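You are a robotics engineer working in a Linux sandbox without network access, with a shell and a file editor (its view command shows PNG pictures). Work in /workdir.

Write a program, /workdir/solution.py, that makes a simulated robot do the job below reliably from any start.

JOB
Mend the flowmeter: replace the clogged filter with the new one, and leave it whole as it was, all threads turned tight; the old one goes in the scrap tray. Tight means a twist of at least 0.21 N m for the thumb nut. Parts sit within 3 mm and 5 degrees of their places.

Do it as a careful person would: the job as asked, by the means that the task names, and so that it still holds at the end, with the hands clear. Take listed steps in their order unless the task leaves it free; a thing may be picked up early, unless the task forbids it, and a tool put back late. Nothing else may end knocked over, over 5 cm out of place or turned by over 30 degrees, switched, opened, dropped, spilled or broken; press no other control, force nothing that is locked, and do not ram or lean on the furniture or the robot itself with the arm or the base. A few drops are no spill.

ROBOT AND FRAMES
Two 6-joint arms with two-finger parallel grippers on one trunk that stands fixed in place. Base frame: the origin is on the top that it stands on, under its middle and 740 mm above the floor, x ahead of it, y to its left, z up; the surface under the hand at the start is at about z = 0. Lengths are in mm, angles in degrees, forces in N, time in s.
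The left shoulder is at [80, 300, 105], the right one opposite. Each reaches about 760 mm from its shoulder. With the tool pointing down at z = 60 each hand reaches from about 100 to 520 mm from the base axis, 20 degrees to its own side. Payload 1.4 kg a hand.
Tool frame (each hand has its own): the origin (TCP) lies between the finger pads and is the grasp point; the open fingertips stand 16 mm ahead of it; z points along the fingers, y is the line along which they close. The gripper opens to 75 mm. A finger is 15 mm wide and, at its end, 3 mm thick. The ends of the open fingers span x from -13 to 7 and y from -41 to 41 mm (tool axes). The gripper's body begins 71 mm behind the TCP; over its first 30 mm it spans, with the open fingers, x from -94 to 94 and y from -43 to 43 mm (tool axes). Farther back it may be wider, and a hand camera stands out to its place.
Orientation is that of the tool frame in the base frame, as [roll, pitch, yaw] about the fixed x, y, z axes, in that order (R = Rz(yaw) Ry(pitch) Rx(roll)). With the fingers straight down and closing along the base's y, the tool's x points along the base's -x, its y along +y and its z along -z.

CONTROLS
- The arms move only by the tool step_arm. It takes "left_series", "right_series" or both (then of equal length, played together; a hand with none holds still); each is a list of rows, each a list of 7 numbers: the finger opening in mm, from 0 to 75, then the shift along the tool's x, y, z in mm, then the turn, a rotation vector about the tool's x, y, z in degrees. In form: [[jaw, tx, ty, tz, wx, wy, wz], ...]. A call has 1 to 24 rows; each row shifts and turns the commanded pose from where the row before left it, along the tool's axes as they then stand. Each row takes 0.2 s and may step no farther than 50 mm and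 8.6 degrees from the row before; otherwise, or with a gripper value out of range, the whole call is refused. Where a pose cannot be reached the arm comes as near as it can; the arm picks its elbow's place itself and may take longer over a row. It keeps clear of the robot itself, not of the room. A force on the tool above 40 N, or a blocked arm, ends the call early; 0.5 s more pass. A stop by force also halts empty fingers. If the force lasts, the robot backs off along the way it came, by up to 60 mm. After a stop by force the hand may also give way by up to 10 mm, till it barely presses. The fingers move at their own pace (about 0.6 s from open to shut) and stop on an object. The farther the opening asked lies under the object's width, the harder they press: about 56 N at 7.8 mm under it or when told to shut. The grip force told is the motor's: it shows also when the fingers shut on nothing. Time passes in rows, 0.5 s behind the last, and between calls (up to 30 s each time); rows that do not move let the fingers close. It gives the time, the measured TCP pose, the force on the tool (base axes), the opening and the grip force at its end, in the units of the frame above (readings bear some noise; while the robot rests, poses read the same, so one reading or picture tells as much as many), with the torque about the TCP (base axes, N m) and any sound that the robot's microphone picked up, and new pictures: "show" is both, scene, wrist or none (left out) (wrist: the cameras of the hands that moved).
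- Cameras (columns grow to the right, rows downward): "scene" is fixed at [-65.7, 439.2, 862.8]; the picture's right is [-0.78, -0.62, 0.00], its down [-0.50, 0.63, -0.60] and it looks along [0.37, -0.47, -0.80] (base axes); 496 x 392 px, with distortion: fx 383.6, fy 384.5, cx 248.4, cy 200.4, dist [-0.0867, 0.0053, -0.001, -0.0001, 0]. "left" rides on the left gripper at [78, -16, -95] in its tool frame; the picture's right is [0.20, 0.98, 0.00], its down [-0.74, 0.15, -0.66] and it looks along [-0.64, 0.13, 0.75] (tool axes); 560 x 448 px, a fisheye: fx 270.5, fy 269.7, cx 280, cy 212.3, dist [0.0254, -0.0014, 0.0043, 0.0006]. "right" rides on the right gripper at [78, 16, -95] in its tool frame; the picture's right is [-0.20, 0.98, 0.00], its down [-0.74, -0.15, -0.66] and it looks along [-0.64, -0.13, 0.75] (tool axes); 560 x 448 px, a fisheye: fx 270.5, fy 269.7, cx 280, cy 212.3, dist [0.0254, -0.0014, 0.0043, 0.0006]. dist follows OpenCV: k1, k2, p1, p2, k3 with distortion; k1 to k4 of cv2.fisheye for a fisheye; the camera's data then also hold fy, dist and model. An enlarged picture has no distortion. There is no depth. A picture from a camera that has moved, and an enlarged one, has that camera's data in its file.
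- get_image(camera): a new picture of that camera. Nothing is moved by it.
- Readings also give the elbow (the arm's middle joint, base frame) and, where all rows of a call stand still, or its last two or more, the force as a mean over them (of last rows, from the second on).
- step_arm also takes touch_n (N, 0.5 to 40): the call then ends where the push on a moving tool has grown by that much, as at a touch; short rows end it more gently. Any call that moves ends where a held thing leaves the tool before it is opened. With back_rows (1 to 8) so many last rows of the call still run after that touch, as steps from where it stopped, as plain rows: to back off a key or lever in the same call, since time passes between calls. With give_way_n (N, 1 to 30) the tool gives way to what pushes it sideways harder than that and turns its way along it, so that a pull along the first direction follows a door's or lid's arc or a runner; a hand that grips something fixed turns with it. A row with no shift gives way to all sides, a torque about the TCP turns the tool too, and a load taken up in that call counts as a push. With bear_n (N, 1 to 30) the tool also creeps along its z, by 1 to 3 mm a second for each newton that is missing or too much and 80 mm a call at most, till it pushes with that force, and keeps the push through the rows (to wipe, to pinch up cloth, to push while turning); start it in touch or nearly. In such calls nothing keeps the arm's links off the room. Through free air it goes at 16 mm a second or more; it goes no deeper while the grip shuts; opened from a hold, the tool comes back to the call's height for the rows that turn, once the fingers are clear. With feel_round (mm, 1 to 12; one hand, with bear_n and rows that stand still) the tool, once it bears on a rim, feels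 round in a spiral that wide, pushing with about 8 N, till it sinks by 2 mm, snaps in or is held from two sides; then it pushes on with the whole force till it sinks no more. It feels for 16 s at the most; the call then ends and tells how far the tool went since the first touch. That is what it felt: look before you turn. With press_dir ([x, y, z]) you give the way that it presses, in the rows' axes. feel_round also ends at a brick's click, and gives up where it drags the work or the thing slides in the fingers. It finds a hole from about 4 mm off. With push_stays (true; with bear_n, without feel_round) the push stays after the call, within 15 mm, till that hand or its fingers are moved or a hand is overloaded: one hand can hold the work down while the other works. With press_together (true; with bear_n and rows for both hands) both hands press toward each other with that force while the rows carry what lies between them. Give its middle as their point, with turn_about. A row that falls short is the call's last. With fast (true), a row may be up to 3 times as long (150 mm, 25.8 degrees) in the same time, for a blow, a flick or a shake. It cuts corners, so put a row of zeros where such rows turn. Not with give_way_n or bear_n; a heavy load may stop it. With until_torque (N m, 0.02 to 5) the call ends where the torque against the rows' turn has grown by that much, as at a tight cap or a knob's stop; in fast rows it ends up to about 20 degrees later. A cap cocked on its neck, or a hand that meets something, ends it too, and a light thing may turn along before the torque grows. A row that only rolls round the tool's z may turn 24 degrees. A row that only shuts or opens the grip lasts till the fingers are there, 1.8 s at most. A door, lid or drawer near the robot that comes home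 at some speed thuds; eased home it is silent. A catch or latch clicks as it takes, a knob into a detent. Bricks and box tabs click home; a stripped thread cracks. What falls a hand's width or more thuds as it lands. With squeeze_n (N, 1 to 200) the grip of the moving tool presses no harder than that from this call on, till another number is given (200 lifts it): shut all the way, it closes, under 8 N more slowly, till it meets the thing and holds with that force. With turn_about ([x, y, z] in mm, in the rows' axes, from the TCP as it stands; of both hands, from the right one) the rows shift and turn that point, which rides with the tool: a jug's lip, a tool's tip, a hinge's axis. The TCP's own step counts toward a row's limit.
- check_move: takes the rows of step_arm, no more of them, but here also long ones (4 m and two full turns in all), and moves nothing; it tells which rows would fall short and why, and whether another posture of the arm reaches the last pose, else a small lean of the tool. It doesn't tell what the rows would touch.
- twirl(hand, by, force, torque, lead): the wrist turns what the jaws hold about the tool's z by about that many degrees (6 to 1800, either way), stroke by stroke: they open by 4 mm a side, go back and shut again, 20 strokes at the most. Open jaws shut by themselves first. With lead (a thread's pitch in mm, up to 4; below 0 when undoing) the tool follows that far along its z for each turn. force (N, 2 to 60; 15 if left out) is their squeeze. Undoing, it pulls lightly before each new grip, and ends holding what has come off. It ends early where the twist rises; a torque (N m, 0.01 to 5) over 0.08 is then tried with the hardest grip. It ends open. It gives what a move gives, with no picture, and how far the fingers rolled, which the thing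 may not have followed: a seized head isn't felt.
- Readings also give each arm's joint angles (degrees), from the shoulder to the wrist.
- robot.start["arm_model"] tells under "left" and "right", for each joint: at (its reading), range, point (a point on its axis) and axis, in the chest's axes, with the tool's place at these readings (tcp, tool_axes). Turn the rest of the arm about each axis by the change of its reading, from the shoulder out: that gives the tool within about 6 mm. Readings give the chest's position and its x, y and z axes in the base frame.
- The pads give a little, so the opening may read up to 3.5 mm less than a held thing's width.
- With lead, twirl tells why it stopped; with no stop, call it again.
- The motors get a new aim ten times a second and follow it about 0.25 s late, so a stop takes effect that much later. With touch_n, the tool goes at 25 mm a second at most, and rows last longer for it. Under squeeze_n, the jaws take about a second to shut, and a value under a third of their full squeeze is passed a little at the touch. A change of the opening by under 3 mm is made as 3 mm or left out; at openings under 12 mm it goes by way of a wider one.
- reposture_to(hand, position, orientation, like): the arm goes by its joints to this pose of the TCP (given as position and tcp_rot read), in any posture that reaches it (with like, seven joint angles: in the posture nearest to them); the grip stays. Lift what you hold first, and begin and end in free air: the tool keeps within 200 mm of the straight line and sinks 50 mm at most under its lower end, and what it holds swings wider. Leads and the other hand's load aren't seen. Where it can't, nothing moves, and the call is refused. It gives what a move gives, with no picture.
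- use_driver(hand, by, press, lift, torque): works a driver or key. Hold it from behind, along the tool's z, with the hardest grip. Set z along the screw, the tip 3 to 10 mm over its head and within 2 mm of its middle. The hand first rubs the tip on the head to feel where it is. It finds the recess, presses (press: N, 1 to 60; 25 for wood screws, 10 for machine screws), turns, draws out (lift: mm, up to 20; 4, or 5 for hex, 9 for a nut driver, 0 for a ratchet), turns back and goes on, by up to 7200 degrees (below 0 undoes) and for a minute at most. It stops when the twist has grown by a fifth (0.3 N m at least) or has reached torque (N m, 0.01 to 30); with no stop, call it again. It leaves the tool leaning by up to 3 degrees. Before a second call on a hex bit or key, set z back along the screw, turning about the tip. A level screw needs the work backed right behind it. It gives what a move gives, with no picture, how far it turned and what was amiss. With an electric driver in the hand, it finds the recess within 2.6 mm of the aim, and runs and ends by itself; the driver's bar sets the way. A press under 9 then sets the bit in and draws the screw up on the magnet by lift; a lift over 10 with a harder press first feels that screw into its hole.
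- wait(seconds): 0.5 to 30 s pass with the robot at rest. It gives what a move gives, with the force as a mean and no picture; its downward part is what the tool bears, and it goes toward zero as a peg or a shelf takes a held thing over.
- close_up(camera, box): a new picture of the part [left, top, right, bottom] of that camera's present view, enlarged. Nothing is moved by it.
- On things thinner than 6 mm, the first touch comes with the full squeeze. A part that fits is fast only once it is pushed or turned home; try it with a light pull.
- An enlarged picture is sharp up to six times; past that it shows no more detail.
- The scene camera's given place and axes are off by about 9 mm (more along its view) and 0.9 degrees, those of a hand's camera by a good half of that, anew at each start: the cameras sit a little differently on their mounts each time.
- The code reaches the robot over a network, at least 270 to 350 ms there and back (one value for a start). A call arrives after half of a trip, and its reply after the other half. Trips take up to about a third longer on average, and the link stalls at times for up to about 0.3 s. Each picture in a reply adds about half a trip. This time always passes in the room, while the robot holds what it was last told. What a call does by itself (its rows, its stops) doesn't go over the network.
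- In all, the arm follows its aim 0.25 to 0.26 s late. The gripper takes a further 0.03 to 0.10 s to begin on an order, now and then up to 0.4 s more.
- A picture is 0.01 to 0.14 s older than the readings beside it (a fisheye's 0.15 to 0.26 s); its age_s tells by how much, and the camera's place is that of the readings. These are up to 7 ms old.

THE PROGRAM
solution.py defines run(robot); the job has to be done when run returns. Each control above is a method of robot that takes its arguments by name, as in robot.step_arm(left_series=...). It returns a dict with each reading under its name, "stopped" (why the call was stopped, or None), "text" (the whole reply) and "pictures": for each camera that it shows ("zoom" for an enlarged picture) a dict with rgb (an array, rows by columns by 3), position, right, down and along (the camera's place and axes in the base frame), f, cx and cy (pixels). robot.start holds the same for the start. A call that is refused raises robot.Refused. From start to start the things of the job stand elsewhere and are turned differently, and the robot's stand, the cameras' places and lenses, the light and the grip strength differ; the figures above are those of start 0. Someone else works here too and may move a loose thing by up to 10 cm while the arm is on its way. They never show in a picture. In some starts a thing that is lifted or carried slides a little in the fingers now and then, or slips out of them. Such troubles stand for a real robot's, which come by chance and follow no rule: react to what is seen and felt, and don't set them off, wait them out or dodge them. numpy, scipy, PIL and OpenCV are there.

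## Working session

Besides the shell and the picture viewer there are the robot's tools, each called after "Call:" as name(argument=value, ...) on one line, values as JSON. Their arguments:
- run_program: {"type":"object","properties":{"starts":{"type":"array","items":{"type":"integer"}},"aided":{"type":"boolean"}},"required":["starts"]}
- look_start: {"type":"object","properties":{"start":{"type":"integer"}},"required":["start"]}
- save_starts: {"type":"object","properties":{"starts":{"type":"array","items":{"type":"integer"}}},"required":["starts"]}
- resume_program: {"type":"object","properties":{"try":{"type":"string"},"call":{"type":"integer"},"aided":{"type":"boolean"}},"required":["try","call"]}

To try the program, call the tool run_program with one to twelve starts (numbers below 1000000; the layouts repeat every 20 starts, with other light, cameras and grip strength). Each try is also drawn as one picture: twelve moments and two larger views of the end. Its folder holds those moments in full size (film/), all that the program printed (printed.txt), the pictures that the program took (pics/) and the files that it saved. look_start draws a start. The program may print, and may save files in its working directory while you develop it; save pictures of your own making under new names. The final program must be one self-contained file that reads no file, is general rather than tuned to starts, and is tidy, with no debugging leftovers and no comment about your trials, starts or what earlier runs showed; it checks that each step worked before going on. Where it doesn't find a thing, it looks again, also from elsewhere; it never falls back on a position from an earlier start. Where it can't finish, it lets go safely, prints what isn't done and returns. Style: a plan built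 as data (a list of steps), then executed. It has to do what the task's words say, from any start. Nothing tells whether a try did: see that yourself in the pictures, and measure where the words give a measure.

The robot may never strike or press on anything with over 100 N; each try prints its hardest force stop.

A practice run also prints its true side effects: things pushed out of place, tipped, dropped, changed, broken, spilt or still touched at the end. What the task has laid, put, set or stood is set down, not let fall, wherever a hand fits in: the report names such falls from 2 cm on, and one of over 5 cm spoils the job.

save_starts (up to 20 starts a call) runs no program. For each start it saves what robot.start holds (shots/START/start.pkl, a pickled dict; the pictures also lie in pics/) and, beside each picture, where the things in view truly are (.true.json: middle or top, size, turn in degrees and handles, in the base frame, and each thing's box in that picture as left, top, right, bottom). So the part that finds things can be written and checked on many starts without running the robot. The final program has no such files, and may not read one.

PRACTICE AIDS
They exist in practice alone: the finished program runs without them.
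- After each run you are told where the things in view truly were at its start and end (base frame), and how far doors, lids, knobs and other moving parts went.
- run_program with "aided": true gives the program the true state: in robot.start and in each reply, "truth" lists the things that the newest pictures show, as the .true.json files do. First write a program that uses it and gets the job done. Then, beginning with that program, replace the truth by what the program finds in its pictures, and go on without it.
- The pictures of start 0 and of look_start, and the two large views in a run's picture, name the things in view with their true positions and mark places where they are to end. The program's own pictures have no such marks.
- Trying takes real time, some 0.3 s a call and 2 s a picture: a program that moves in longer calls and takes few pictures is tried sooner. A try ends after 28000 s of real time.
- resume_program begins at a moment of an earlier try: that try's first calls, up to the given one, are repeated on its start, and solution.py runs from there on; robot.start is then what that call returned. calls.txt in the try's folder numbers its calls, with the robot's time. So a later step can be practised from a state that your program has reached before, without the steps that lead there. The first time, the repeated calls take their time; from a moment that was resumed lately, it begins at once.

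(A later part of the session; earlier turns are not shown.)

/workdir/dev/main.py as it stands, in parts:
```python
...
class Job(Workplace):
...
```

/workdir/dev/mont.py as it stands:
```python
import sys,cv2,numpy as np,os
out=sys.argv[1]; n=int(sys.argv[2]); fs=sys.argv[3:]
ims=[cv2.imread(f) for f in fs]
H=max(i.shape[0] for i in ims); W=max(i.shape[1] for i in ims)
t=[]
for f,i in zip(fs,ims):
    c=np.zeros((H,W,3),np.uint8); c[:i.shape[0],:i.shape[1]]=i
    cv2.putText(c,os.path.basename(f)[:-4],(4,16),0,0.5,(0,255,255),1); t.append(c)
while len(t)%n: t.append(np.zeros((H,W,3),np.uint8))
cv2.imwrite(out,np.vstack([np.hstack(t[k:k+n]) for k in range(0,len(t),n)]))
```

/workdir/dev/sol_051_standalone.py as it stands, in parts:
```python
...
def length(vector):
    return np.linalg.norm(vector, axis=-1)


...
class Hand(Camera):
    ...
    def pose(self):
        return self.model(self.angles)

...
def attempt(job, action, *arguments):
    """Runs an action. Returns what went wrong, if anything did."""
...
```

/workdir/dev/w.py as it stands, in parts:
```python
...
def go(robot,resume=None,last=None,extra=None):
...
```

Call:
run_program(starts=[334,401,405,408,409,412,414,415,416,417,418,419], aided=true)

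```text
start 334: the program ran to its end; ended at 85 s after 53 calls; force stops 0; side effects: none; picture: runs/051_start334/film.png
truly, at the start (base frame, mm): new filter middle [269.0, 446.0, 14.0], turned -163.0 degrees; flow straightener middle [310.0, 250.0, 91.0], turned -90.0 degrees; inlet nozzle middle [327.0, 249.0, 93.0], turned -91.0 degrees; thumb nut middle [378.0, 250.0, 70.0], turned -90.0 degrees; thumb nut middle [276.0, 309.0, 70.0], turned -90.0 degrees; thumb nut middle [276.0, 191.0, 70.0], turned -90.0 degrees; scrap top [330.0, -69.0, 4.0], turned -59.0 degrees; notebook middle [590.0, -280.0, 7.0], turned -104.0 degrees; leaflet middle [544.0, 270.0, 133.0], turned -91.0 degrees; scrap tray middle [330.0, -69.0, 20.0], turned -59.0 degrees; calculator middle [640.0, -90.0, 10.0], turned -84.0 degrees
truly, at the end (base frame, mm): new filter middle [269.0, 446.0, 14.0], turned -163.0 degrees; flow straightener middle [310.0, 250.0, 91.0], turned -90.0 degrees; inlet nozzle middle [327.0, 249.0, 93.0], turned -91.0 degrees; thumb nut middle [378.0, 250.0, 70.0], turned -90.0 degrees; thumb nut middle [276.0, 309.0, 70.0], turned -90.0 degrees; thumb nut middle [276.0, 191.0, 70.0], turned -90.0 degrees; scrap top [330.0, -69.0, 4.0], turned -59.0 degrees; scrap tray middle [330.0, -69.0, 20.0], turned -59.0 degrees; calculator middle [640.0, -90.0, 10.0], turned -84.0 degrees; notebook middle [590.0, -280.0, 7.0], turned -104.0 degrees; leaflet middle [544.0, 270.0, 133.0], turned -91.0 degrees
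done t=61
new filter True first off by 2 in 10 s err[1.2 1.2 0.7] yaw -73.0 tilt 0
scrap tray True first off by 3 in 12 s err[ 1.1 -1.2  2.1] yaw 31.0 tilt 0

start 401: the program ran to its end; ended at 105 s after 62 calls; force stops 0; side effects: none; picture: runs/051_start401/film.png
truly, at the start (base frame, mm): new filter middle [253.0, 562.0, 14.0], turned -53.0 degrees; flow straightener middle [360.0, 250.0, 91.0], turned -90.0 degrees; inlet nozzle middle [377.0, 250.0, 93.0], turned -90.0 degrees; thumb nut middle [428.0, 250.0, 70.0], turned -90.0 degrees; thumb nut middle [326.0, 309.0, 70.0], turned -90.0 degrees; thumb nut middle [326.0, 191.0, 70.0], turned -90.0 degrees; leaflet middle [603.0, 262.0, 133.0], turned -92.0 degrees; notebook middle [640.0, -280.0, 7.0], turned -104.0 degrees; scrap tray middle [284.0, 5.0, 20.0], turned -59.0 degrees; calculator middle [690.0, -90.0, 10.0], turned -84.0 degrees
truly, at the end (base frame, mm): new filter middle [253.0, 562.0, 14.0], turned -53.0 degrees; inlet nozzle middle [377.0, 250.0, 93.0], turned -90.0 degrees; thumb nut middle [428.0, 250.0, 70.0], turned -90.0 degrees; thumb nut middle [326.0, 309.0, 70.0], turned -90.0 degrees; thumb nut middle [326.0, 191.0, 70.0], turned -90.0 degrees; scrap top [284.0, 5.0, 4.0], turned -59.0 degrees; scrap tray middle [284.0, 5.0, 20.0], turned -59.0 degrees; leaflet middle [603.0, 262.0, 133.0], turned -92.0 degrees; calculator middle [690.0, -90.0, 10.0], turned -84.0 degrees
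done t=70
new filter True first off by 13 in 21 s err[-10.2  -2.   -0. ] yaw 37.0 tilt 0
scrap tray True first off by 6 in 12 s err[ 4.5 -2.   5.1] yaw 31.0 tilt 0

start 405: the program ran to its end; ended at 95 s after 58 calls; force stops 0; side effects: none; picture: runs/051_start405/film.png
truly, at the start (base frame, mm): new filter middle [320.0, 380.0, 14.0], turned -163.0 degrees; flow straightener middle [260.0, 150.0, 91.0], turned -90.0 degrees; inlet nozzle middle [277.0, 150.0, 93.0], turned -90.0 degrees; thumb nut middle [328.0, 150.0, 70.0], turned -90.0 degrees; thumb nut middle [226.0, 209.0, 70.0], turned -90.0 degrees; thumb nut middle [226.0, 91.0, 70.0], turned -90.0 degrees; scrap top [168.0, -100.0, 4.0], turned -113.0 degrees; notebook middle [540.0, -380.0, 7.0], turned -104.0 degrees; leaflet middle [536.0, 126.0, 133.0], turned -92.0 degrees; calculator middle [590.0, -190.0, 10.0], turned -84.0 degrees; scrap tray middle [168.0, -100.0, 20.0], turned -113.0 degrees; carton middle [580.0, 620.0, 40.0], turned -85.0 degrees
truly, at the end (base frame, mm): new filter middle [320.0, 380.0, 14.0], turned -163.0 degrees; flow straightener middle [260.0, 150.0, 91.0], turned -90.0 degrees; inlet nozzle middle [277.0, 150.0, 93.0], turned -90.0 degrees; thumb nut middle [226.0, 209.0, 70.0], turned -90.0 degrees; thumb nut middle [226.0, 91.0, 70.0], turned -90.0 degrees; scrap top [168.0, -100.0, 4.0], turned -113.0 degrees; scrap tray middle [168.0, -100.0, 20.0], turned -113.0 degrees; notebook middle [540.0, -380.0, 7.0], turned -104.0 degrees; leaflet middle [536.0, 126.0, 133.0], turned -92.0 degrees
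done t=71
new filter True first off by 5 in 12 s err[-4.   2.7 -0.2] yaw -73.0 tilt 0
scrap tray True first off by 7 in 11 s err[ 3.7 -1.9  4. ] yaw -23.0 tilt 0

start 408: the program ran to its end; ended at 140 s after 76 calls; force stops 0; side effects: none; picture: runs/051_start408/film.png
truly, at the start (base frame, mm): new filter middle [402.0, 216.0, 14.0], turned 87.0 degrees; flow straightener middle [360.0, 50.0, 91.0], turned -90.0 degrees; inlet nozzle middle [377.0, 50.0, 93.0], turned -90.0 degrees; thumb nut middle [428.0, 50.0, 70.0], turned -90.0 degrees; thumb nut middle [326.0, 109.0, 70.0], turned -90.0 degrees; thumb nut middle [326.0, -9.0, 70.0], turned -90.0 degrees; scrap top [350.0, -247.0, 4.0], turned -86.0 degrees; scrap tray middle [350.0, -247.0, 20.0], turned -86.0 degrees; calculator middle [690.0, -290.0, 10.0], turned -84.0 degrees; notebook middle [640.0, -480.0, 7.0], turned -104.0 degrees; carton middle [680.0, 520.0, 40.0], turned -85.0 degrees; leaflet middle [667.0, 30.0, 133.0], turned -93.0 degrees
truly, at the end (base frame, mm): new filter middle [402.0, 216.0, 14.0], turned 87.0 degrees; flow straightener middle [360.0, 50.0, 91.0], turned -90.0 degrees; inlet nozzle middle [377.0, 50.0, 93.0], turned -90.0 degrees; thumb nut middle [428.0, 50.0, 70.0], turned -90.0 degrees; thumb nut middle [326.0, 109.0, 70.0], turned -90.0 degrees; thumb nut middle [326.0, -9.0, 70.0], turned -90.0 degrees; scrap top [350.0, -247.0, 4.0], turned -86.0 degrees; scrap tray middle [350.0, -247.0, 20.0], turned -86.0 degrees; calculator middle [690.0, -290.0, 10.0], turned -84.0 degrees; notebook middle [640.0, -480.0, 7.0], turned -104.0 degrees; leaflet middle [667.0, 30.0, 133.0], turned -93.0 degrees
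done t=61
new filter True first off by 7 in 12 s err[-6.3  3.9 -0.9] yaw 177.0 tilt 0
scrap tray True first off by 11 in 66 s err[ -0.1   3.6 -10.6] yaw 4.0 tilt 0

start 409: the program ran to its end; ended at 208 s after 106 calls; force stops 0; side effects: none; picture: runs/051_start409/film.png
truly, at the start (base frame, mm): new filter middle [215.0, 125.0, 14.0], turned 53.0 degrees; flow straightener middle [360.0, 0.0, 91.0], turned -90.0 degrees; inlet nozzle middle [377.0, 0.0, 93.0], turned -90.0 degrees; thumb nut middle [428.0, 0.0, 70.0], turned -90.0 degrees; thumb nut middle [326.0, 59.0, 70.0], turned -90.0 degrees; thumb nut middle [326.0, -59.0, 70.0], turned -90.0 degrees; scrap top [347.0, -224.0, 4.0], turned -97.0 degrees; scrap tray middle [347.0, -224.0, 20.0], turned -97.0 degrees; calculator middle [690.0, -340.0, 10.0], turned -84.0 degrees; carton middle [680.0, 470.0, 40.0], turned -85.0 degrees; leaflet middle [642.0, -33.0, 133.0], turned -93.0 degrees; notebook middle [640.0, -530.0, 7.0], turned -104.0 degrees
truly, at the end (base frame, mm): new filter middle [215.0, 125.0, 14.0], turned 53.0 degrees; flow straightener middle [360.0, 0.0, 91.0], turned -90.0 degrees; inlet nozzle middle [377.0, 0.0, 93.0], turned -90.0 degrees; thumb nut middle [428.0, 0.0, 70.0], turned -90.0 degrees; thumb nut middle [326.0, 59.0, 70.0], turned -90.0 degrees; thumb nut middle [326.0, -59.0, 70.0], turned -90.0 degrees; scrap top [347.0, -224.0, 4.0], turned -97.0 degrees; scrap tray middle [347.0, -224.0, 20.0], turned -97.0 degrees; leaflet middle [642.0, -33.0, 133.0], turned -93.0 degrees; calculator middle [690.0, -340.0, 10.0], turned -84.0 degrees; notebook middle [640.0, -530.0, 7.0], turned -104.0 degrees
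done t=77
new filter True first off by 6 in 16 s err[-2.  -5.8 -0.3] yaw 143.0 tilt 0
scrap tray True first off by 11 in 114 s err[-3.  -6.2 -1.4] yaw -7.0 tilt 0

start 412: the program ran to its end; ended at 81 s after 54 calls; force stops 0; side effects: none; picture: runs/051_start412/film.png
truly, at the start (base frame, mm): new filter middle [203.0, 227.0, 14.0], turned 29.0 degrees; flow straightener middle [360.0, 250.0, 91.0], turned -90.0 degrees; inlet nozzle middle [377.0, 250.0, 93.0], turned -90.0 degrees; thumb nut middle [428.0, 250.0, 70.0], turned -90.0 degrees; thumb nut middle [326.0, 309.0, 70.0], turned -90.0 degrees; thumb nut middle [326.0, 191.0, 70.0], turned -90.0 degrees; scrap top [223.0, 60.0, 4.0], turned -91.0 degrees; leaflet middle [625.0, 300.0, 133.0], turned -84.0 degrees; notebook middle [640.0, -280.0, 7.0], turned -104.0 degrees; scrap tray middle [223.0, 60.0, 20.0], turned -91.0 degrees; calculator middle [690.0, -90.0, 10.0], turned -84.0 degrees
truly, at the end (base frame, mm): new filter middle [203.0, 227.0, 14.0], turned 29.0 degrees; flow straightener middle [360.0, 250.0, 91.0], turned -90.0 degrees; inlet nozzle middle [377.0, 250.0, 93.0], turned -90.0 degrees; thumb nut middle [428.0, 250.0, 70.0], turned -90.0 degrees; thumb nut middle [326.0, 309.0, 70.0], turned -90.0 degrees; thumb nut middle [326.0, 191.0, 70.0], turned -90.0 degrees; scrap top [223.0, 60.0, 4.0], turned -91.0 degrees; scrap tray middle [223.0, 60.0, 20.0], turned -91.0 degrees
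done t=60
new filter True first off by 5 in 11 s err[-4.5  3.4 -0.3] yaw 119.0 tilt 0
scrap tray True first off by 3 in 9 s err[-2.3 -0.   1.9] yaw -1.0 tilt 0

start 414: the program ran to its end; ended at 140 s after 83 calls; force stops 0; side effects: none; picture: runs/051_start414/film.png
truly, at the start (base frame, mm): new filter middle [269.0, 446.0, 14.0], turned -163.0 degrees; flow straightener middle [310.0, 250.0, 91.0], turned -90.0 degrees; inlet nozzle middle [327.0, 249.0, 93.0], turned -91.0 degrees; thumb nut middle [378.0, 250.0, 70.0], turned -90.0 degrees; thumb nut middle [276.0, 309.0, 70.0], turned -90.0 degrees; thumb nut middle [276.0, 191.0, 70.0], turned -90.0 degrees; scrap top [330.0, -69.0, 4.0], turned -59.0 degrees; leaflet middle [544.0, 270.0, 133.0], turned -91.0 degrees; notebook middle [590.0, -280.0, 7.0], turned -104.0 degrees; scrap tray middle [330.0, -69.0, 20.0], turned -59.0 degrees; calculator middle [640.0, -90.0, 10.0], turned -84.0 degrees
truly, at the end (base frame, mm): new filter middle [269.0, 446.0, 14.0], turned -163.0 degrees; flow straightener middle [310.0, 250.0, 91.0], turned -90.0 degrees; inlet nozzle middle [327.0, 249.0, 93.0], turned -91.0 degrees; thumb nut middle [378.0, 250.0, 70.0], turned -90.0 degrees; thumb nut middle [276.0, 309.0, 70.0], turned -90.0 degrees; thumb nut middle [276.0, 191.0, 70.0], turned -90.0 degrees; scrap top [330.0, -69.0, 4.0], turned -59.0 degrees; scrap tray middle [330.0, -69.0, 20.0], turned -59.0 degrees; calculator middle [640.0, -90.0, 10.0], turned -84.0 degrees; notebook middle [590.0, -280.0, 7.0], turned -104.0 degrees; leaflet middle [544.0, 270.0, 133.0], turned -91.0 degrees
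done t=116
new filter True first off by 5 in 10 s err[0.9 2.8 1.3] yaw -73.0 tilt 0
scrap tray True first off by 9 in 13 s err[-2.2 10.9  8. ] yaw 31.0 tilt 0

start 415: the program ran to its end; ended at 89 s after 59 calls; force stops 0; side effects: none; picture: runs/051_start415/film.png
truly, at the start (base frame, mm): new filter middle [143.0, 200.0, 14.0], turned 146.0 degrees; flow straightener middle [310.0, 200.0, 91.0], turned -90.0 degrees; inlet nozzle middle [327.0, 200.0, 93.0], turned -90.0 degrees; thumb nut middle [378.0, 200.0, 70.0], turned -90.0 degrees; thumb nut middle [276.0, 259.0, 70.0], turned -90.0 degrees; thumb nut middle [276.0, 141.0, 70.0], turned -90.0 degrees; scrap top [192.0, -45.0, 4.0], turned -63.0 degrees; leaflet middle [626.0, 315.0, 133.0], turned -88.0 degrees; notebook middle [590.0, -330.0, 7.0], turned -104.0 degrees; calculator middle [640.0, -140.0, 10.0], turned -84.0 degrees; scrap tray middle [192.0, -45.0, 20.0], turned -63.0 degrees; carton middle [630.0, 670.0, 40.0], turned -85.0 degrees
truly, at the end (base frame, mm): new filter middle [143.0, 200.0, 14.0], turned 146.0 degrees; flow straightener middle [310.0, 200.0, 91.0], turned -90.0 degrees; inlet nozzle middle [327.0, 200.0, 93.0], turned -90.0 degrees; thumb nut middle [276.0, 259.0, 70.0], turned -90.0 degrees; thumb nut middle [276.0, 141.0, 70.0], turned -90.0 degrees; scrap top [192.0, -45.0, 4.0], turned -63.0 degrees; scrap tray middle [192.0, -45.0, 20.0], turned -63.0 degrees
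done t=72
new filter True first off by 6 in 8 s err[ 0.2 -2.   2.3] yaw 236.0 tilt 0
scrap tray True first off by 9 in 8 s err[-2.6 -0.9  7.5] yaw 27.0 tilt 0

start 416: the program ran to its end; ended at 149 s after 79 calls; force stops 0; side effects: none; picture: runs/051_start416/film.png
truly, at the start (base frame, mm): new filter middle [299.0, 312.0, 14.0], turned -57.0 degrees; flow straightener middle [360.0, 100.0, 91.0], turned -90.0 degrees; inlet nozzle middle [377.0, 100.0, 93.0], turned -90.0 degrees; thumb nut middle [428.0, 100.0, 70.0], turned -90.0 degrees; thumb nut middle [326.0, 159.0, 70.0], turned -90.0 degrees; thumb nut middle [326.0, 41.0, 70.0], turned -90.0 degrees; scrap top [360.0, -210.0, 4.0], turned -88.0 degrees; scrap tray middle [360.0, -210.0, 20.0], turned -88.0 degrees; notebook middle [640.0, -430.0, 7.0], turned -104.0 degrees; leaflet middle [637.0, 97.0, 133.0], turned -82.0 degrees; calculator middle [690.0, -240.0, 10.0], turned -84.0 degrees; carton middle [680.0, 570.0, 40.0], turned -85.0 degrees
truly, at the end (base frame, mm): new filter middle [299.0, 312.0, 14.0], turned -57.0 degrees; flow straightener middle [360.0, 100.0, 91.0], turned -90.0 degrees; inlet nozzle middle [377.0, 100.0, 93.0], turned -90.0 degrees; thumb nut middle [428.0, 100.0, 70.0], turned -90.0 degrees; thumb nut middle [326.0, 159.0, 70.0], turned -90.0 degrees; thumb nut middle [326.0, 41.0, 70.0], turned -90.0 degrees; scrap top [360.0, -210.0, 4.0], turned -88.0 degrees; scrap tray middle [360.0, -210.0, 20.0], turned -88.0 degrees; calculator middle [690.0, -240.0, 10.0], turned -84.0 degrees; notebook middle [640.0, -430.0, 7.0], turned -104.0 degrees; leaflet middle [637.0, 97.0, 133.0], turned -82.0 degrees
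done t=64
new filter True first off by 7 in 12 s err[-1.1 -2.5 -2.5] yaw 33.0 tilt 0
scrap tray True first off by 10 in 72 s err[ 4.2 -1.  -3. ] yaw 2.0 tilt 0

start 417: the program ran to its end; ended at 153 s after 84 calls; force stops 0; side effects: none; picture: runs/051_start417/film.png
truly, at the start (base frame, mm): new filter middle [161.0, 124.0, 14.0], turned -47.0 degrees; flow straightener middle [360.0, 100.0, 91.0], turned -90.0 degrees; inlet nozzle middle [377.0, 100.0, 93.0], turned -90.0 degrees; thumb nut middle [428.0, 100.0, 70.0], turned -90.0 degrees; thumb nut middle [326.0, 159.0, 70.0], turned -90.0 degrees; thumb nut middle [326.0, 41.0, 70.0], turned -90.0 degrees; scrap top [347.0, -261.0, 4.0], turned -106.0 degrees; scrap tray middle [347.0, -261.0, 20.0], turned -106.0 degrees; notebook middle [640.0, -430.0, 7.0], turned -104.0 degrees; leaflet middle [592.0, 62.0, 133.0], turned -82.0 degrees; calculator middle [690.0, -240.0, 10.0], turned -84.0 degrees; carton middle [680.0, 570.0, 40.0], turned -85.0 degrees
truly, at the end (base frame, mm): new filter middle [161.0, 124.0, 14.0], turned -47.0 degrees; flow straightener middle [360.0, 100.0, 91.0], turned -90.0 degrees; inlet nozzle middle [377.0, 100.0, 93.0], turned -90.0 degrees; thumb nut middle [428.0, 100.0, 70.0], turned -90.0 degrees; thumb nut middle [326.0, 159.0, 70.0], turned -90.0 degrees; thumb nut middle [326.0, 41.0, 70.0], turned -90.0 degrees; scrap top [347.0, -261.0, 4.0], turned -106.0 degrees; scrap tray middle [347.0, -261.0, 20.0], turned -106.0 degrees; notebook middle [640.0, -430.0, 7.0], turned -104.0 degrees; calculator middle [690.0, -240.0, 10.0], turned -84.0 degrees; leaflet middle [592.0, 62.0, 133.0], turned -82.0 degrees
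done t=61
new filter True first off by 8 in 15 s err[-4.6 -0.7  4.2] yaw 43.0 tilt 0
scrap tray True first off by 16 in 77 s err[ 4.  -4.7 -2.4] yaw -16.0 tilt 0

start 418: the program ran to its end; ended at 253 s after 147 calls; force stops 0; side effects: none; picture: runs/051_start418/film.png
truly, at the start (base frame, mm): new filter middle [235.0, 279.0, 14.0], turned -5.0 degrees; flow straightener middle [310.0, 100.0, 91.0], turned -90.0 degrees; inlet nozzle middle [327.0, 100.0, 93.0], turned -90.0 degrees; thumb nut middle [378.0, 100.0, 70.0], turned -90.0 degrees; thumb nut middle [276.0, 159.0, 70.0], turned -90.0 degrees; thumb nut middle [276.0, 41.0, 70.0], turned -90.0 degrees; scrap top [305.0, -205.0, 4.0], turned -95.0 degrees; scrap tray middle [305.0, -205.0, 20.0], turned -95.0 degrees; leaflet middle [560.0, 126.0, 133.0], turned -76.0 degrees; notebook middle [590.0, -430.0, 7.0], turned -104.0 degrees; calculator middle [640.0, -240.0, 10.0], turned -84.0 degrees; carton middle [630.0, 570.0, 40.0], turned -85.0 degrees
truly, at the end (base frame, mm): new filter middle [235.0, 279.0, 14.0], turned -5.0 degrees; flow straightener middle [310.0, 100.0, 91.0], turned -90.0 degrees; inlet nozzle middle [327.0, 100.0, 93.0], turned -90.0 degrees; thumb nut middle [378.0, 100.0, 70.0], turned -90.0 degrees; thumb nut middle [276.0, 159.0, 70.0], turned -90.0 degrees; thumb nut middle [276.0, 41.0, 70.0], turned -90.0 degrees; scrap top [305.0, -205.0, 4.0], turned -95.0 degrees; scrap tray middle [305.0, -205.0, 20.0], turned -95.0 degrees; calculator middle [640.0, -240.0, 10.0], turned -84.0 degrees; notebook middle [590.0, -430.0, 7.0], turned -104.0 degrees; leaflet middle [560.0, 126.0, 133.0], turned -76.0 degrees
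done t=186
new filter True first off by 28 in 56 s err[-8.2  1.3  6.7] yaw 85.0 tilt 0
scrap tray True first off by 6 in 11 s err[ 2.5 -4.3 -4.6] yaw -5.0 tilt 0

start 419: the program ran to its end; ended at 85 s after 55 calls; force stops 0; side effects: none; picture: runs/051_start419/film.png
truly, at the start (base frame, mm): new filter middle [286.0, 503.0, 14.0], turned -43.0 degrees; flow straightener middle [360.0, 250.0, 91.0], turned -90.0 degrees; inlet nozzle middle [377.0, 250.0, 93.0], turned -90.0 degrees; thumb nut middle [428.0, 250.0, 70.0], turned -90.0 degrees; thumb nut middle [326.0, 309.0, 70.0], turned -90.0 degrees; thumb nut middle [326.0, 191.0, 70.0], turned -90.0 degrees; scrap top [313.0, 31.0, 4.0], turned -106.0 degrees; leaflet middle [609.0, 302.0, 133.0], turned -81.0 degrees; notebook middle [640.0, -280.0, 7.0], turned -104.0 degrees; scrap tray middle [313.0, 31.0, 20.0], turned -106.0 degrees; calculator middle [690.0, -90.0, 10.0], turned -84.0 degrees
truly, at the end (base frame, mm): new filter middle [286.0, 503.0, 14.0], turned -43.0 degrees; flow straightener middle [360.0, 250.0, 91.0], turned -90.0 degrees; inlet nozzle middle [377.0, 250.0, 93.0], turned -90.0 degrees; thumb nut middle [428.0, 250.0, 70.0], turned -90.0 degrees; thumb nut middle [326.0, 309.0, 70.0], turned -90.0 degrees; scrap top [313.0, 31.0, 4.0], turned -106.0 degrees; scrap tray middle [313.0, 31.0, 20.0], turned -106.0 degrees; leaflet middle [609.0, 302.0, 133.0], turned -81.0 degrees; calculator middle [690.0, -90.0, 10.0], turned -84.0 degrees
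done t=58
new filter True first off by 13 in 15 s err[-11.3   1.3   1.2] yaw 47.0 tilt 0
scrap tray True first off by 4 in 11 s err[ 2.2 -0.4  3. ] yaw -16.0 tilt 0
```

```bash
cd /workdir && for s in 418 414 409; do echo "#### $s"; grep -E "MARK|spot|sight|EXC" runs/051_start$s/trace.txt | cut -c1-150 | grep -v " spot [a-z]* [a-z]*$" | head -60; done; python3 dev/mont.py view/a.png 4 runs/051_start418/pics/0*_scene.png runs/051_start414/pics/0*_scene.png; python3 -c "
import cv2;i=cv2.imread('view/a.png');print(i.shape)"
```

```text
#### 418
   0.0  == MARK (0, 'raise the hands') call 0 rt 0
  13.8  == MARK (1, 'find the flowmeter') call 8 rt 9
  15.3  spot_meter scene False 
  23.1  spot_meter right False 
  23.1  spot_meter scene False 
  28.9  spot_meter right False 
  28.9  spot_meter scene False 
  36.1  spot_meter right False 
  36.1  spot_meter scene False 
  42.1  spot_meter right False 
  42.1  spot_meter scene False 
  49.3  spot_meter right False 
  49.3  spot_meter scene False 
  62.6  spot_meter left True #3 share 0.69 n 273
  62.6  == MARK (2, 'calibrate the nearer arm') call 43 rt 63
 100.6  == MARK (3, 'find the new filter') call 62 rt 94
 107.0   sight new filter scene True #12 share 1.00 n 110 P0 [-76.1 206.8   2.8] -0.0 err[-1.1 27.8  2.4] yaw 85.0 tilt 0
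 107.0  == MARK (4, 'find the scrap tray') call 66 rt 100
 109.8   sight scrap tray scene False #25 share 0.58 n 151 P0
 121.3   sight scrap tray left False #38 share 0.05 n 6 P0
 121.3   sight scrap tray scene False #51 share 0.55 n 144 P0
 134.5   sight scrap tray scene False #64 share 0.56 n 146 P0
 146.0   sight scrap tray scene False #77 share 0.56 n 146 P0
 156.4   sight scrap tray scene False #90 share 0.56 n 147 P0
 168.2   sight scrap tray scene False #103 share 0.55 n 143 P0
 185.8   sight scrap tray right True #116 share 0.35 n 47 P0 [  -1.7 -305.4   -9. ] -96.6 err[ 3.3 -0.4 -9. ] yaw -5.0 tilt 0
 185.8  == MARK (5, 'end') call 108 rt 192
 233.9   sight new filter right False #125 share 0.28 n 63 P0
 233.9    sight new filter right False #126 share 0.38 n 59 P0
 233.9    sight new filter right False #127 share 0.31 n 64 P0
 233.9    sight new filter right True #128 share 0.87 n 136 P0 [-86.4 180.5   8.2] 0.0 err[-11.4   1.5   7.8] yaw 85.0 tilt 0
 241.3   sight new filter right True #129 share 0.87 n 216 P0 [-83.2 180.3   7.1] 0.0 err[-8.2  1.3  6.7] yaw 85.0 tilt 0
 252.1   sight scrap tray right True #130 share 0.63 n 160 P0 [  -2.5 -309.3   -4.6] -96.0 err[ 2.5 -4.3 -4.6] yaw -5.0 tilt 0
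#### 414
   0.0  == MARK (0, 'raise the hands') call 0 rt 0
  14.6  == MARK (1, 'find the flowmeter') call 8 rt 10
  16.5  spot_meter scene False 
  24.6  spot_meter right False 
  24.6  spot_meter scene False 
  30.9  spot_meter right False 
  30.9  spot_meter scene False 
  38.7  spot_meter right False 
  38.7  spot_meter scene False 
  45.2  spot_meter right False 
  45.2  spot_meter scene False 
  52.9  spot_meter right False 
  52.9  spot_meter scene False 
  66.8  spot_meter left False 
  66.8  spot_meter scene True #3 share 0.68 n 299
  66.8  == MARK (2, 'calibrate the nearer arm') call 44 rt 63
 107.3  == MARK (3, 'find the new filter') call 65 rt 99
 112.7   sight new filter scene True #12 share 0.97 n 143 P0 [-39.5 193.6  -1.1] 0.0 err[ 1.5 -2.4 -1.5] yaw -73.0 tilt 0
 112.7  == MARK (4, 'find the scrap tray') call 69 rt 104
 115.9   sight scrap tray scene True #25 share 0.17 n 43 P0 [  17.7 -311.9    0.9] -59.3 
 115.9  == MARK (5, 'end') call 73 rt 113
 125.8   sight new filter left True #26 share 0.96 n 233 P0 [-40.1 198.8   1.7] 0.0 err[0.9 2.8 1.3] yaw -73.0 tilt 0
 139.1   sight scrap tray left True #27 share 0.69 n 141 P0 [  17.8 -308.1    8. ] -59.3 err[-2.2 10.9  8. ] yaw 31.0 tilt 0
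#### 409
   0.0  == MARK (0, 'raise the hands') call 0 rt 0
  14.3  == MARK (1, 'find the flowmeter') call 8 rt 10
  16.0  spot_meter scene True #3 share 0.66 n 299
  16.0  == MARK (2, 'calibrate the nearer arm') call 12 rt 15
  53.2  == MARK (3, 'find the new filter') call 32 rt 47
  61.1   sight new filter scene False #12 share 0.17 n 23 P0
  69.7   sight new filter left True #13 share 0.97 n 138 P0 [-143.9  124.    -0.4] -0.0 err[ 1.1 -1.  -0.8] yaw 143.0 tilt 0
  69.7  == MARK (4, 'find the scrap tray') call 42 rt 62
  76.9   sight scrap tray scene True #26 share 0.59 n 155 P0 [  -9.7 -220.8   13.2] -8.3 err[ 3.3  3.2 13.2] yaw -7.0 tilt 0
  76.9  == MARK (5, 'end') call 46 rt 81
  92.9   sight new filter left True #27 share 0.91 n 217 P0 [-147.   119.2    0.1] -0.0 err[-2.  -5.8 -0.3] yaw 143.0 tilt 0
 103.1   sight scrap tray left False #28 share 0.50 n 77 P0
 103.1    sight scrap tray left False #41 share 0.14 n 39 P0
 160.4   sight scrap tray right False #50 share 0.14 n 34 P0
 160.4    sight scrap tray right False #63 share 0.30 n 50 P0
 175.2   sight scrap tray right False #64 share 0.36 n 57 P0
 175.2    sight scrap tray right True #77 share 0.99 n 155 P0 [ -16.  -231.5   -1.5] -97.2 err[-3.  -7.5 -1.5] yaw -7.0 tilt 0
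 185.6    sight scrap tray scene True #90 share 0.70 n 186 P0 [ -23.4 -206.4   19. ] -96.8 err[-10.4  17.6  19. ] yaw -7.0 tilt 0
 198.1   sight scrap tray right False #91 share 0.49 n 118 P0
 198.1    sight scrap tray right True #104 share 0.54 n 86 P0 [ -16.2 -228.5   -1.2] -96.9 err[-3.2 -4.5 -1.2] yaw -7.0 tilt 0
 207.4   sight scrap tray right True #105 share 0.86 n 148 P0 [ -16.  -230.2   -1.4] -97.2 err[-3.  -6.2 -1.4] yaw -7.0 tilt 0
(1960, 1984, 3)
```

View /workdir/view/a.png

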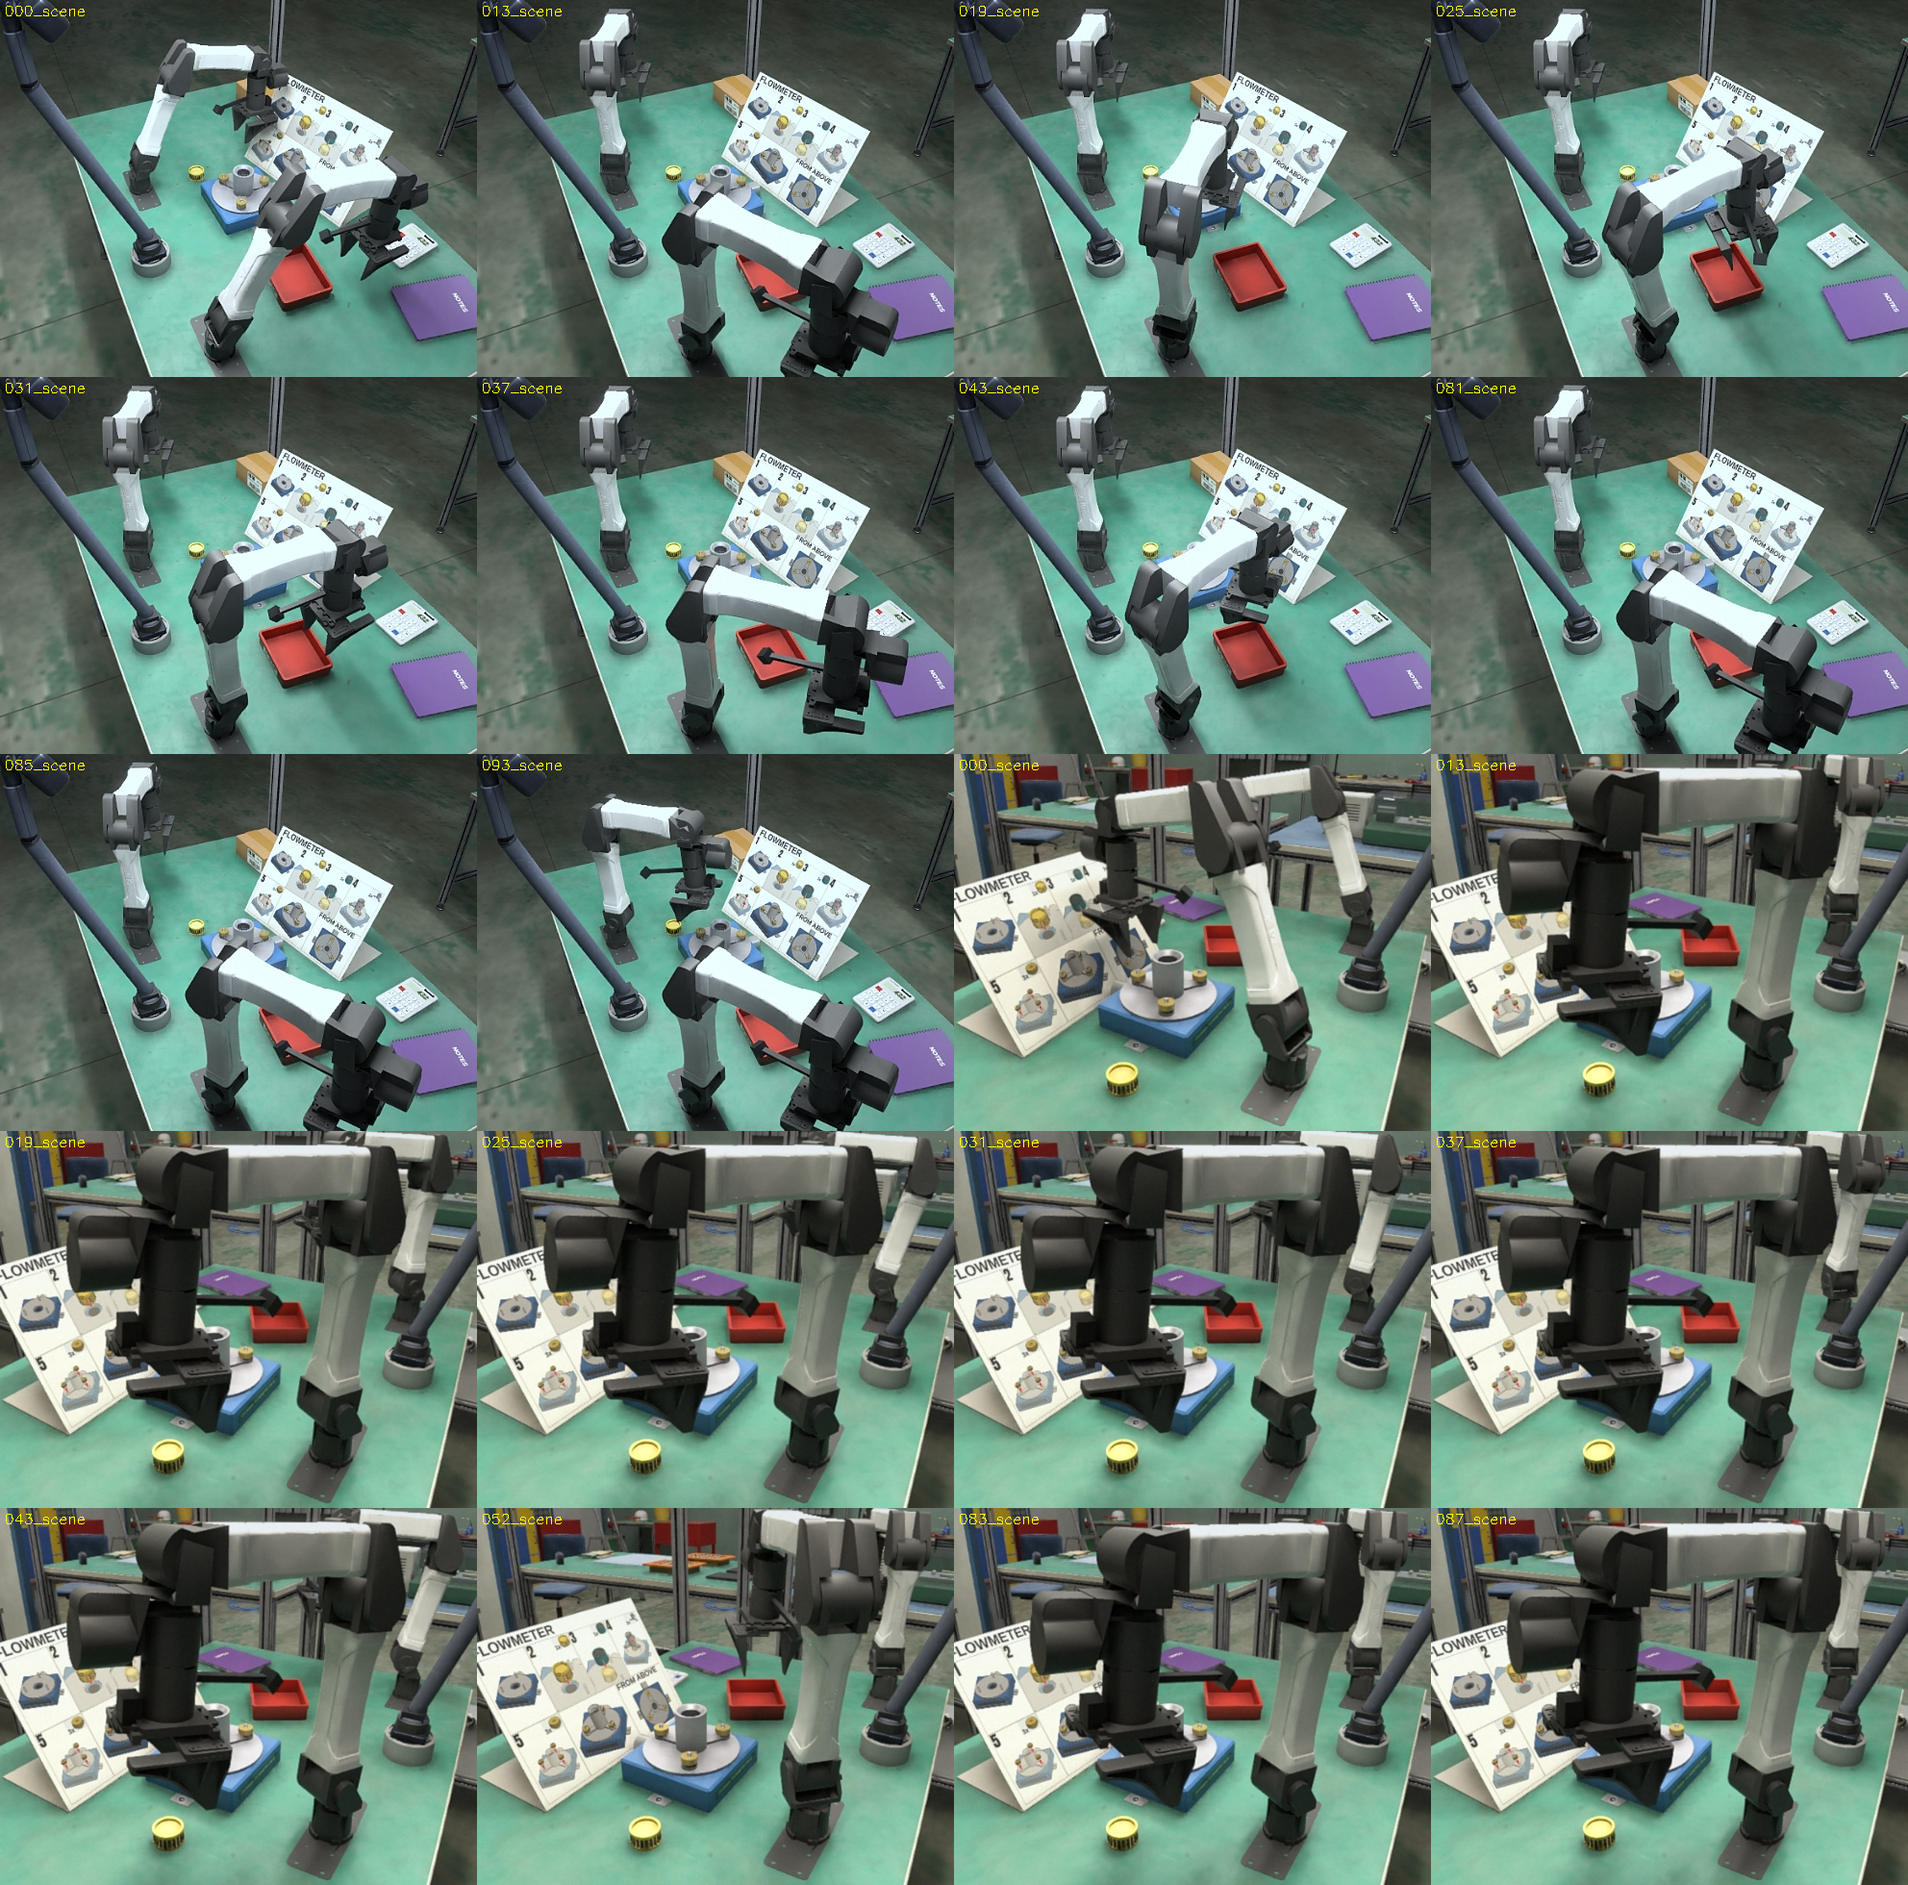

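```bash
cd /workdir && python3 dev/mont.py view/a.png 4 $(ls runs/051_start418/pics/0[1-5]*_right.png runs/051_start418/pics/0[45]*_left.png | head -8); cat > solution.py <<'EOF'
import sys; sys.path.insert(0,'/workdir/dev')
from w import *
_v=Job.viewpoints
def viewpoints(j):
    for c in _v(j):
        if c is not j.scene: yield c
Job.viewpoints=viewpoints
M.ATTEMPTS=1
def extra(job):
    for p in (job.new_filter,job.tray):
        if p.pose is None: continue
        first=p.pose[:3,3].copy(); t=S['t']
        ok=attempt(job,job.locate,p) is None
        print(p.name,ok,'first off by %.0f'%length(first-p.pose[:3,3]),'in %.0f s'%(S['t']-t))
def run(robot): go(robot,last=5,extra=extra)
EOF
```

```text
(no output)
```

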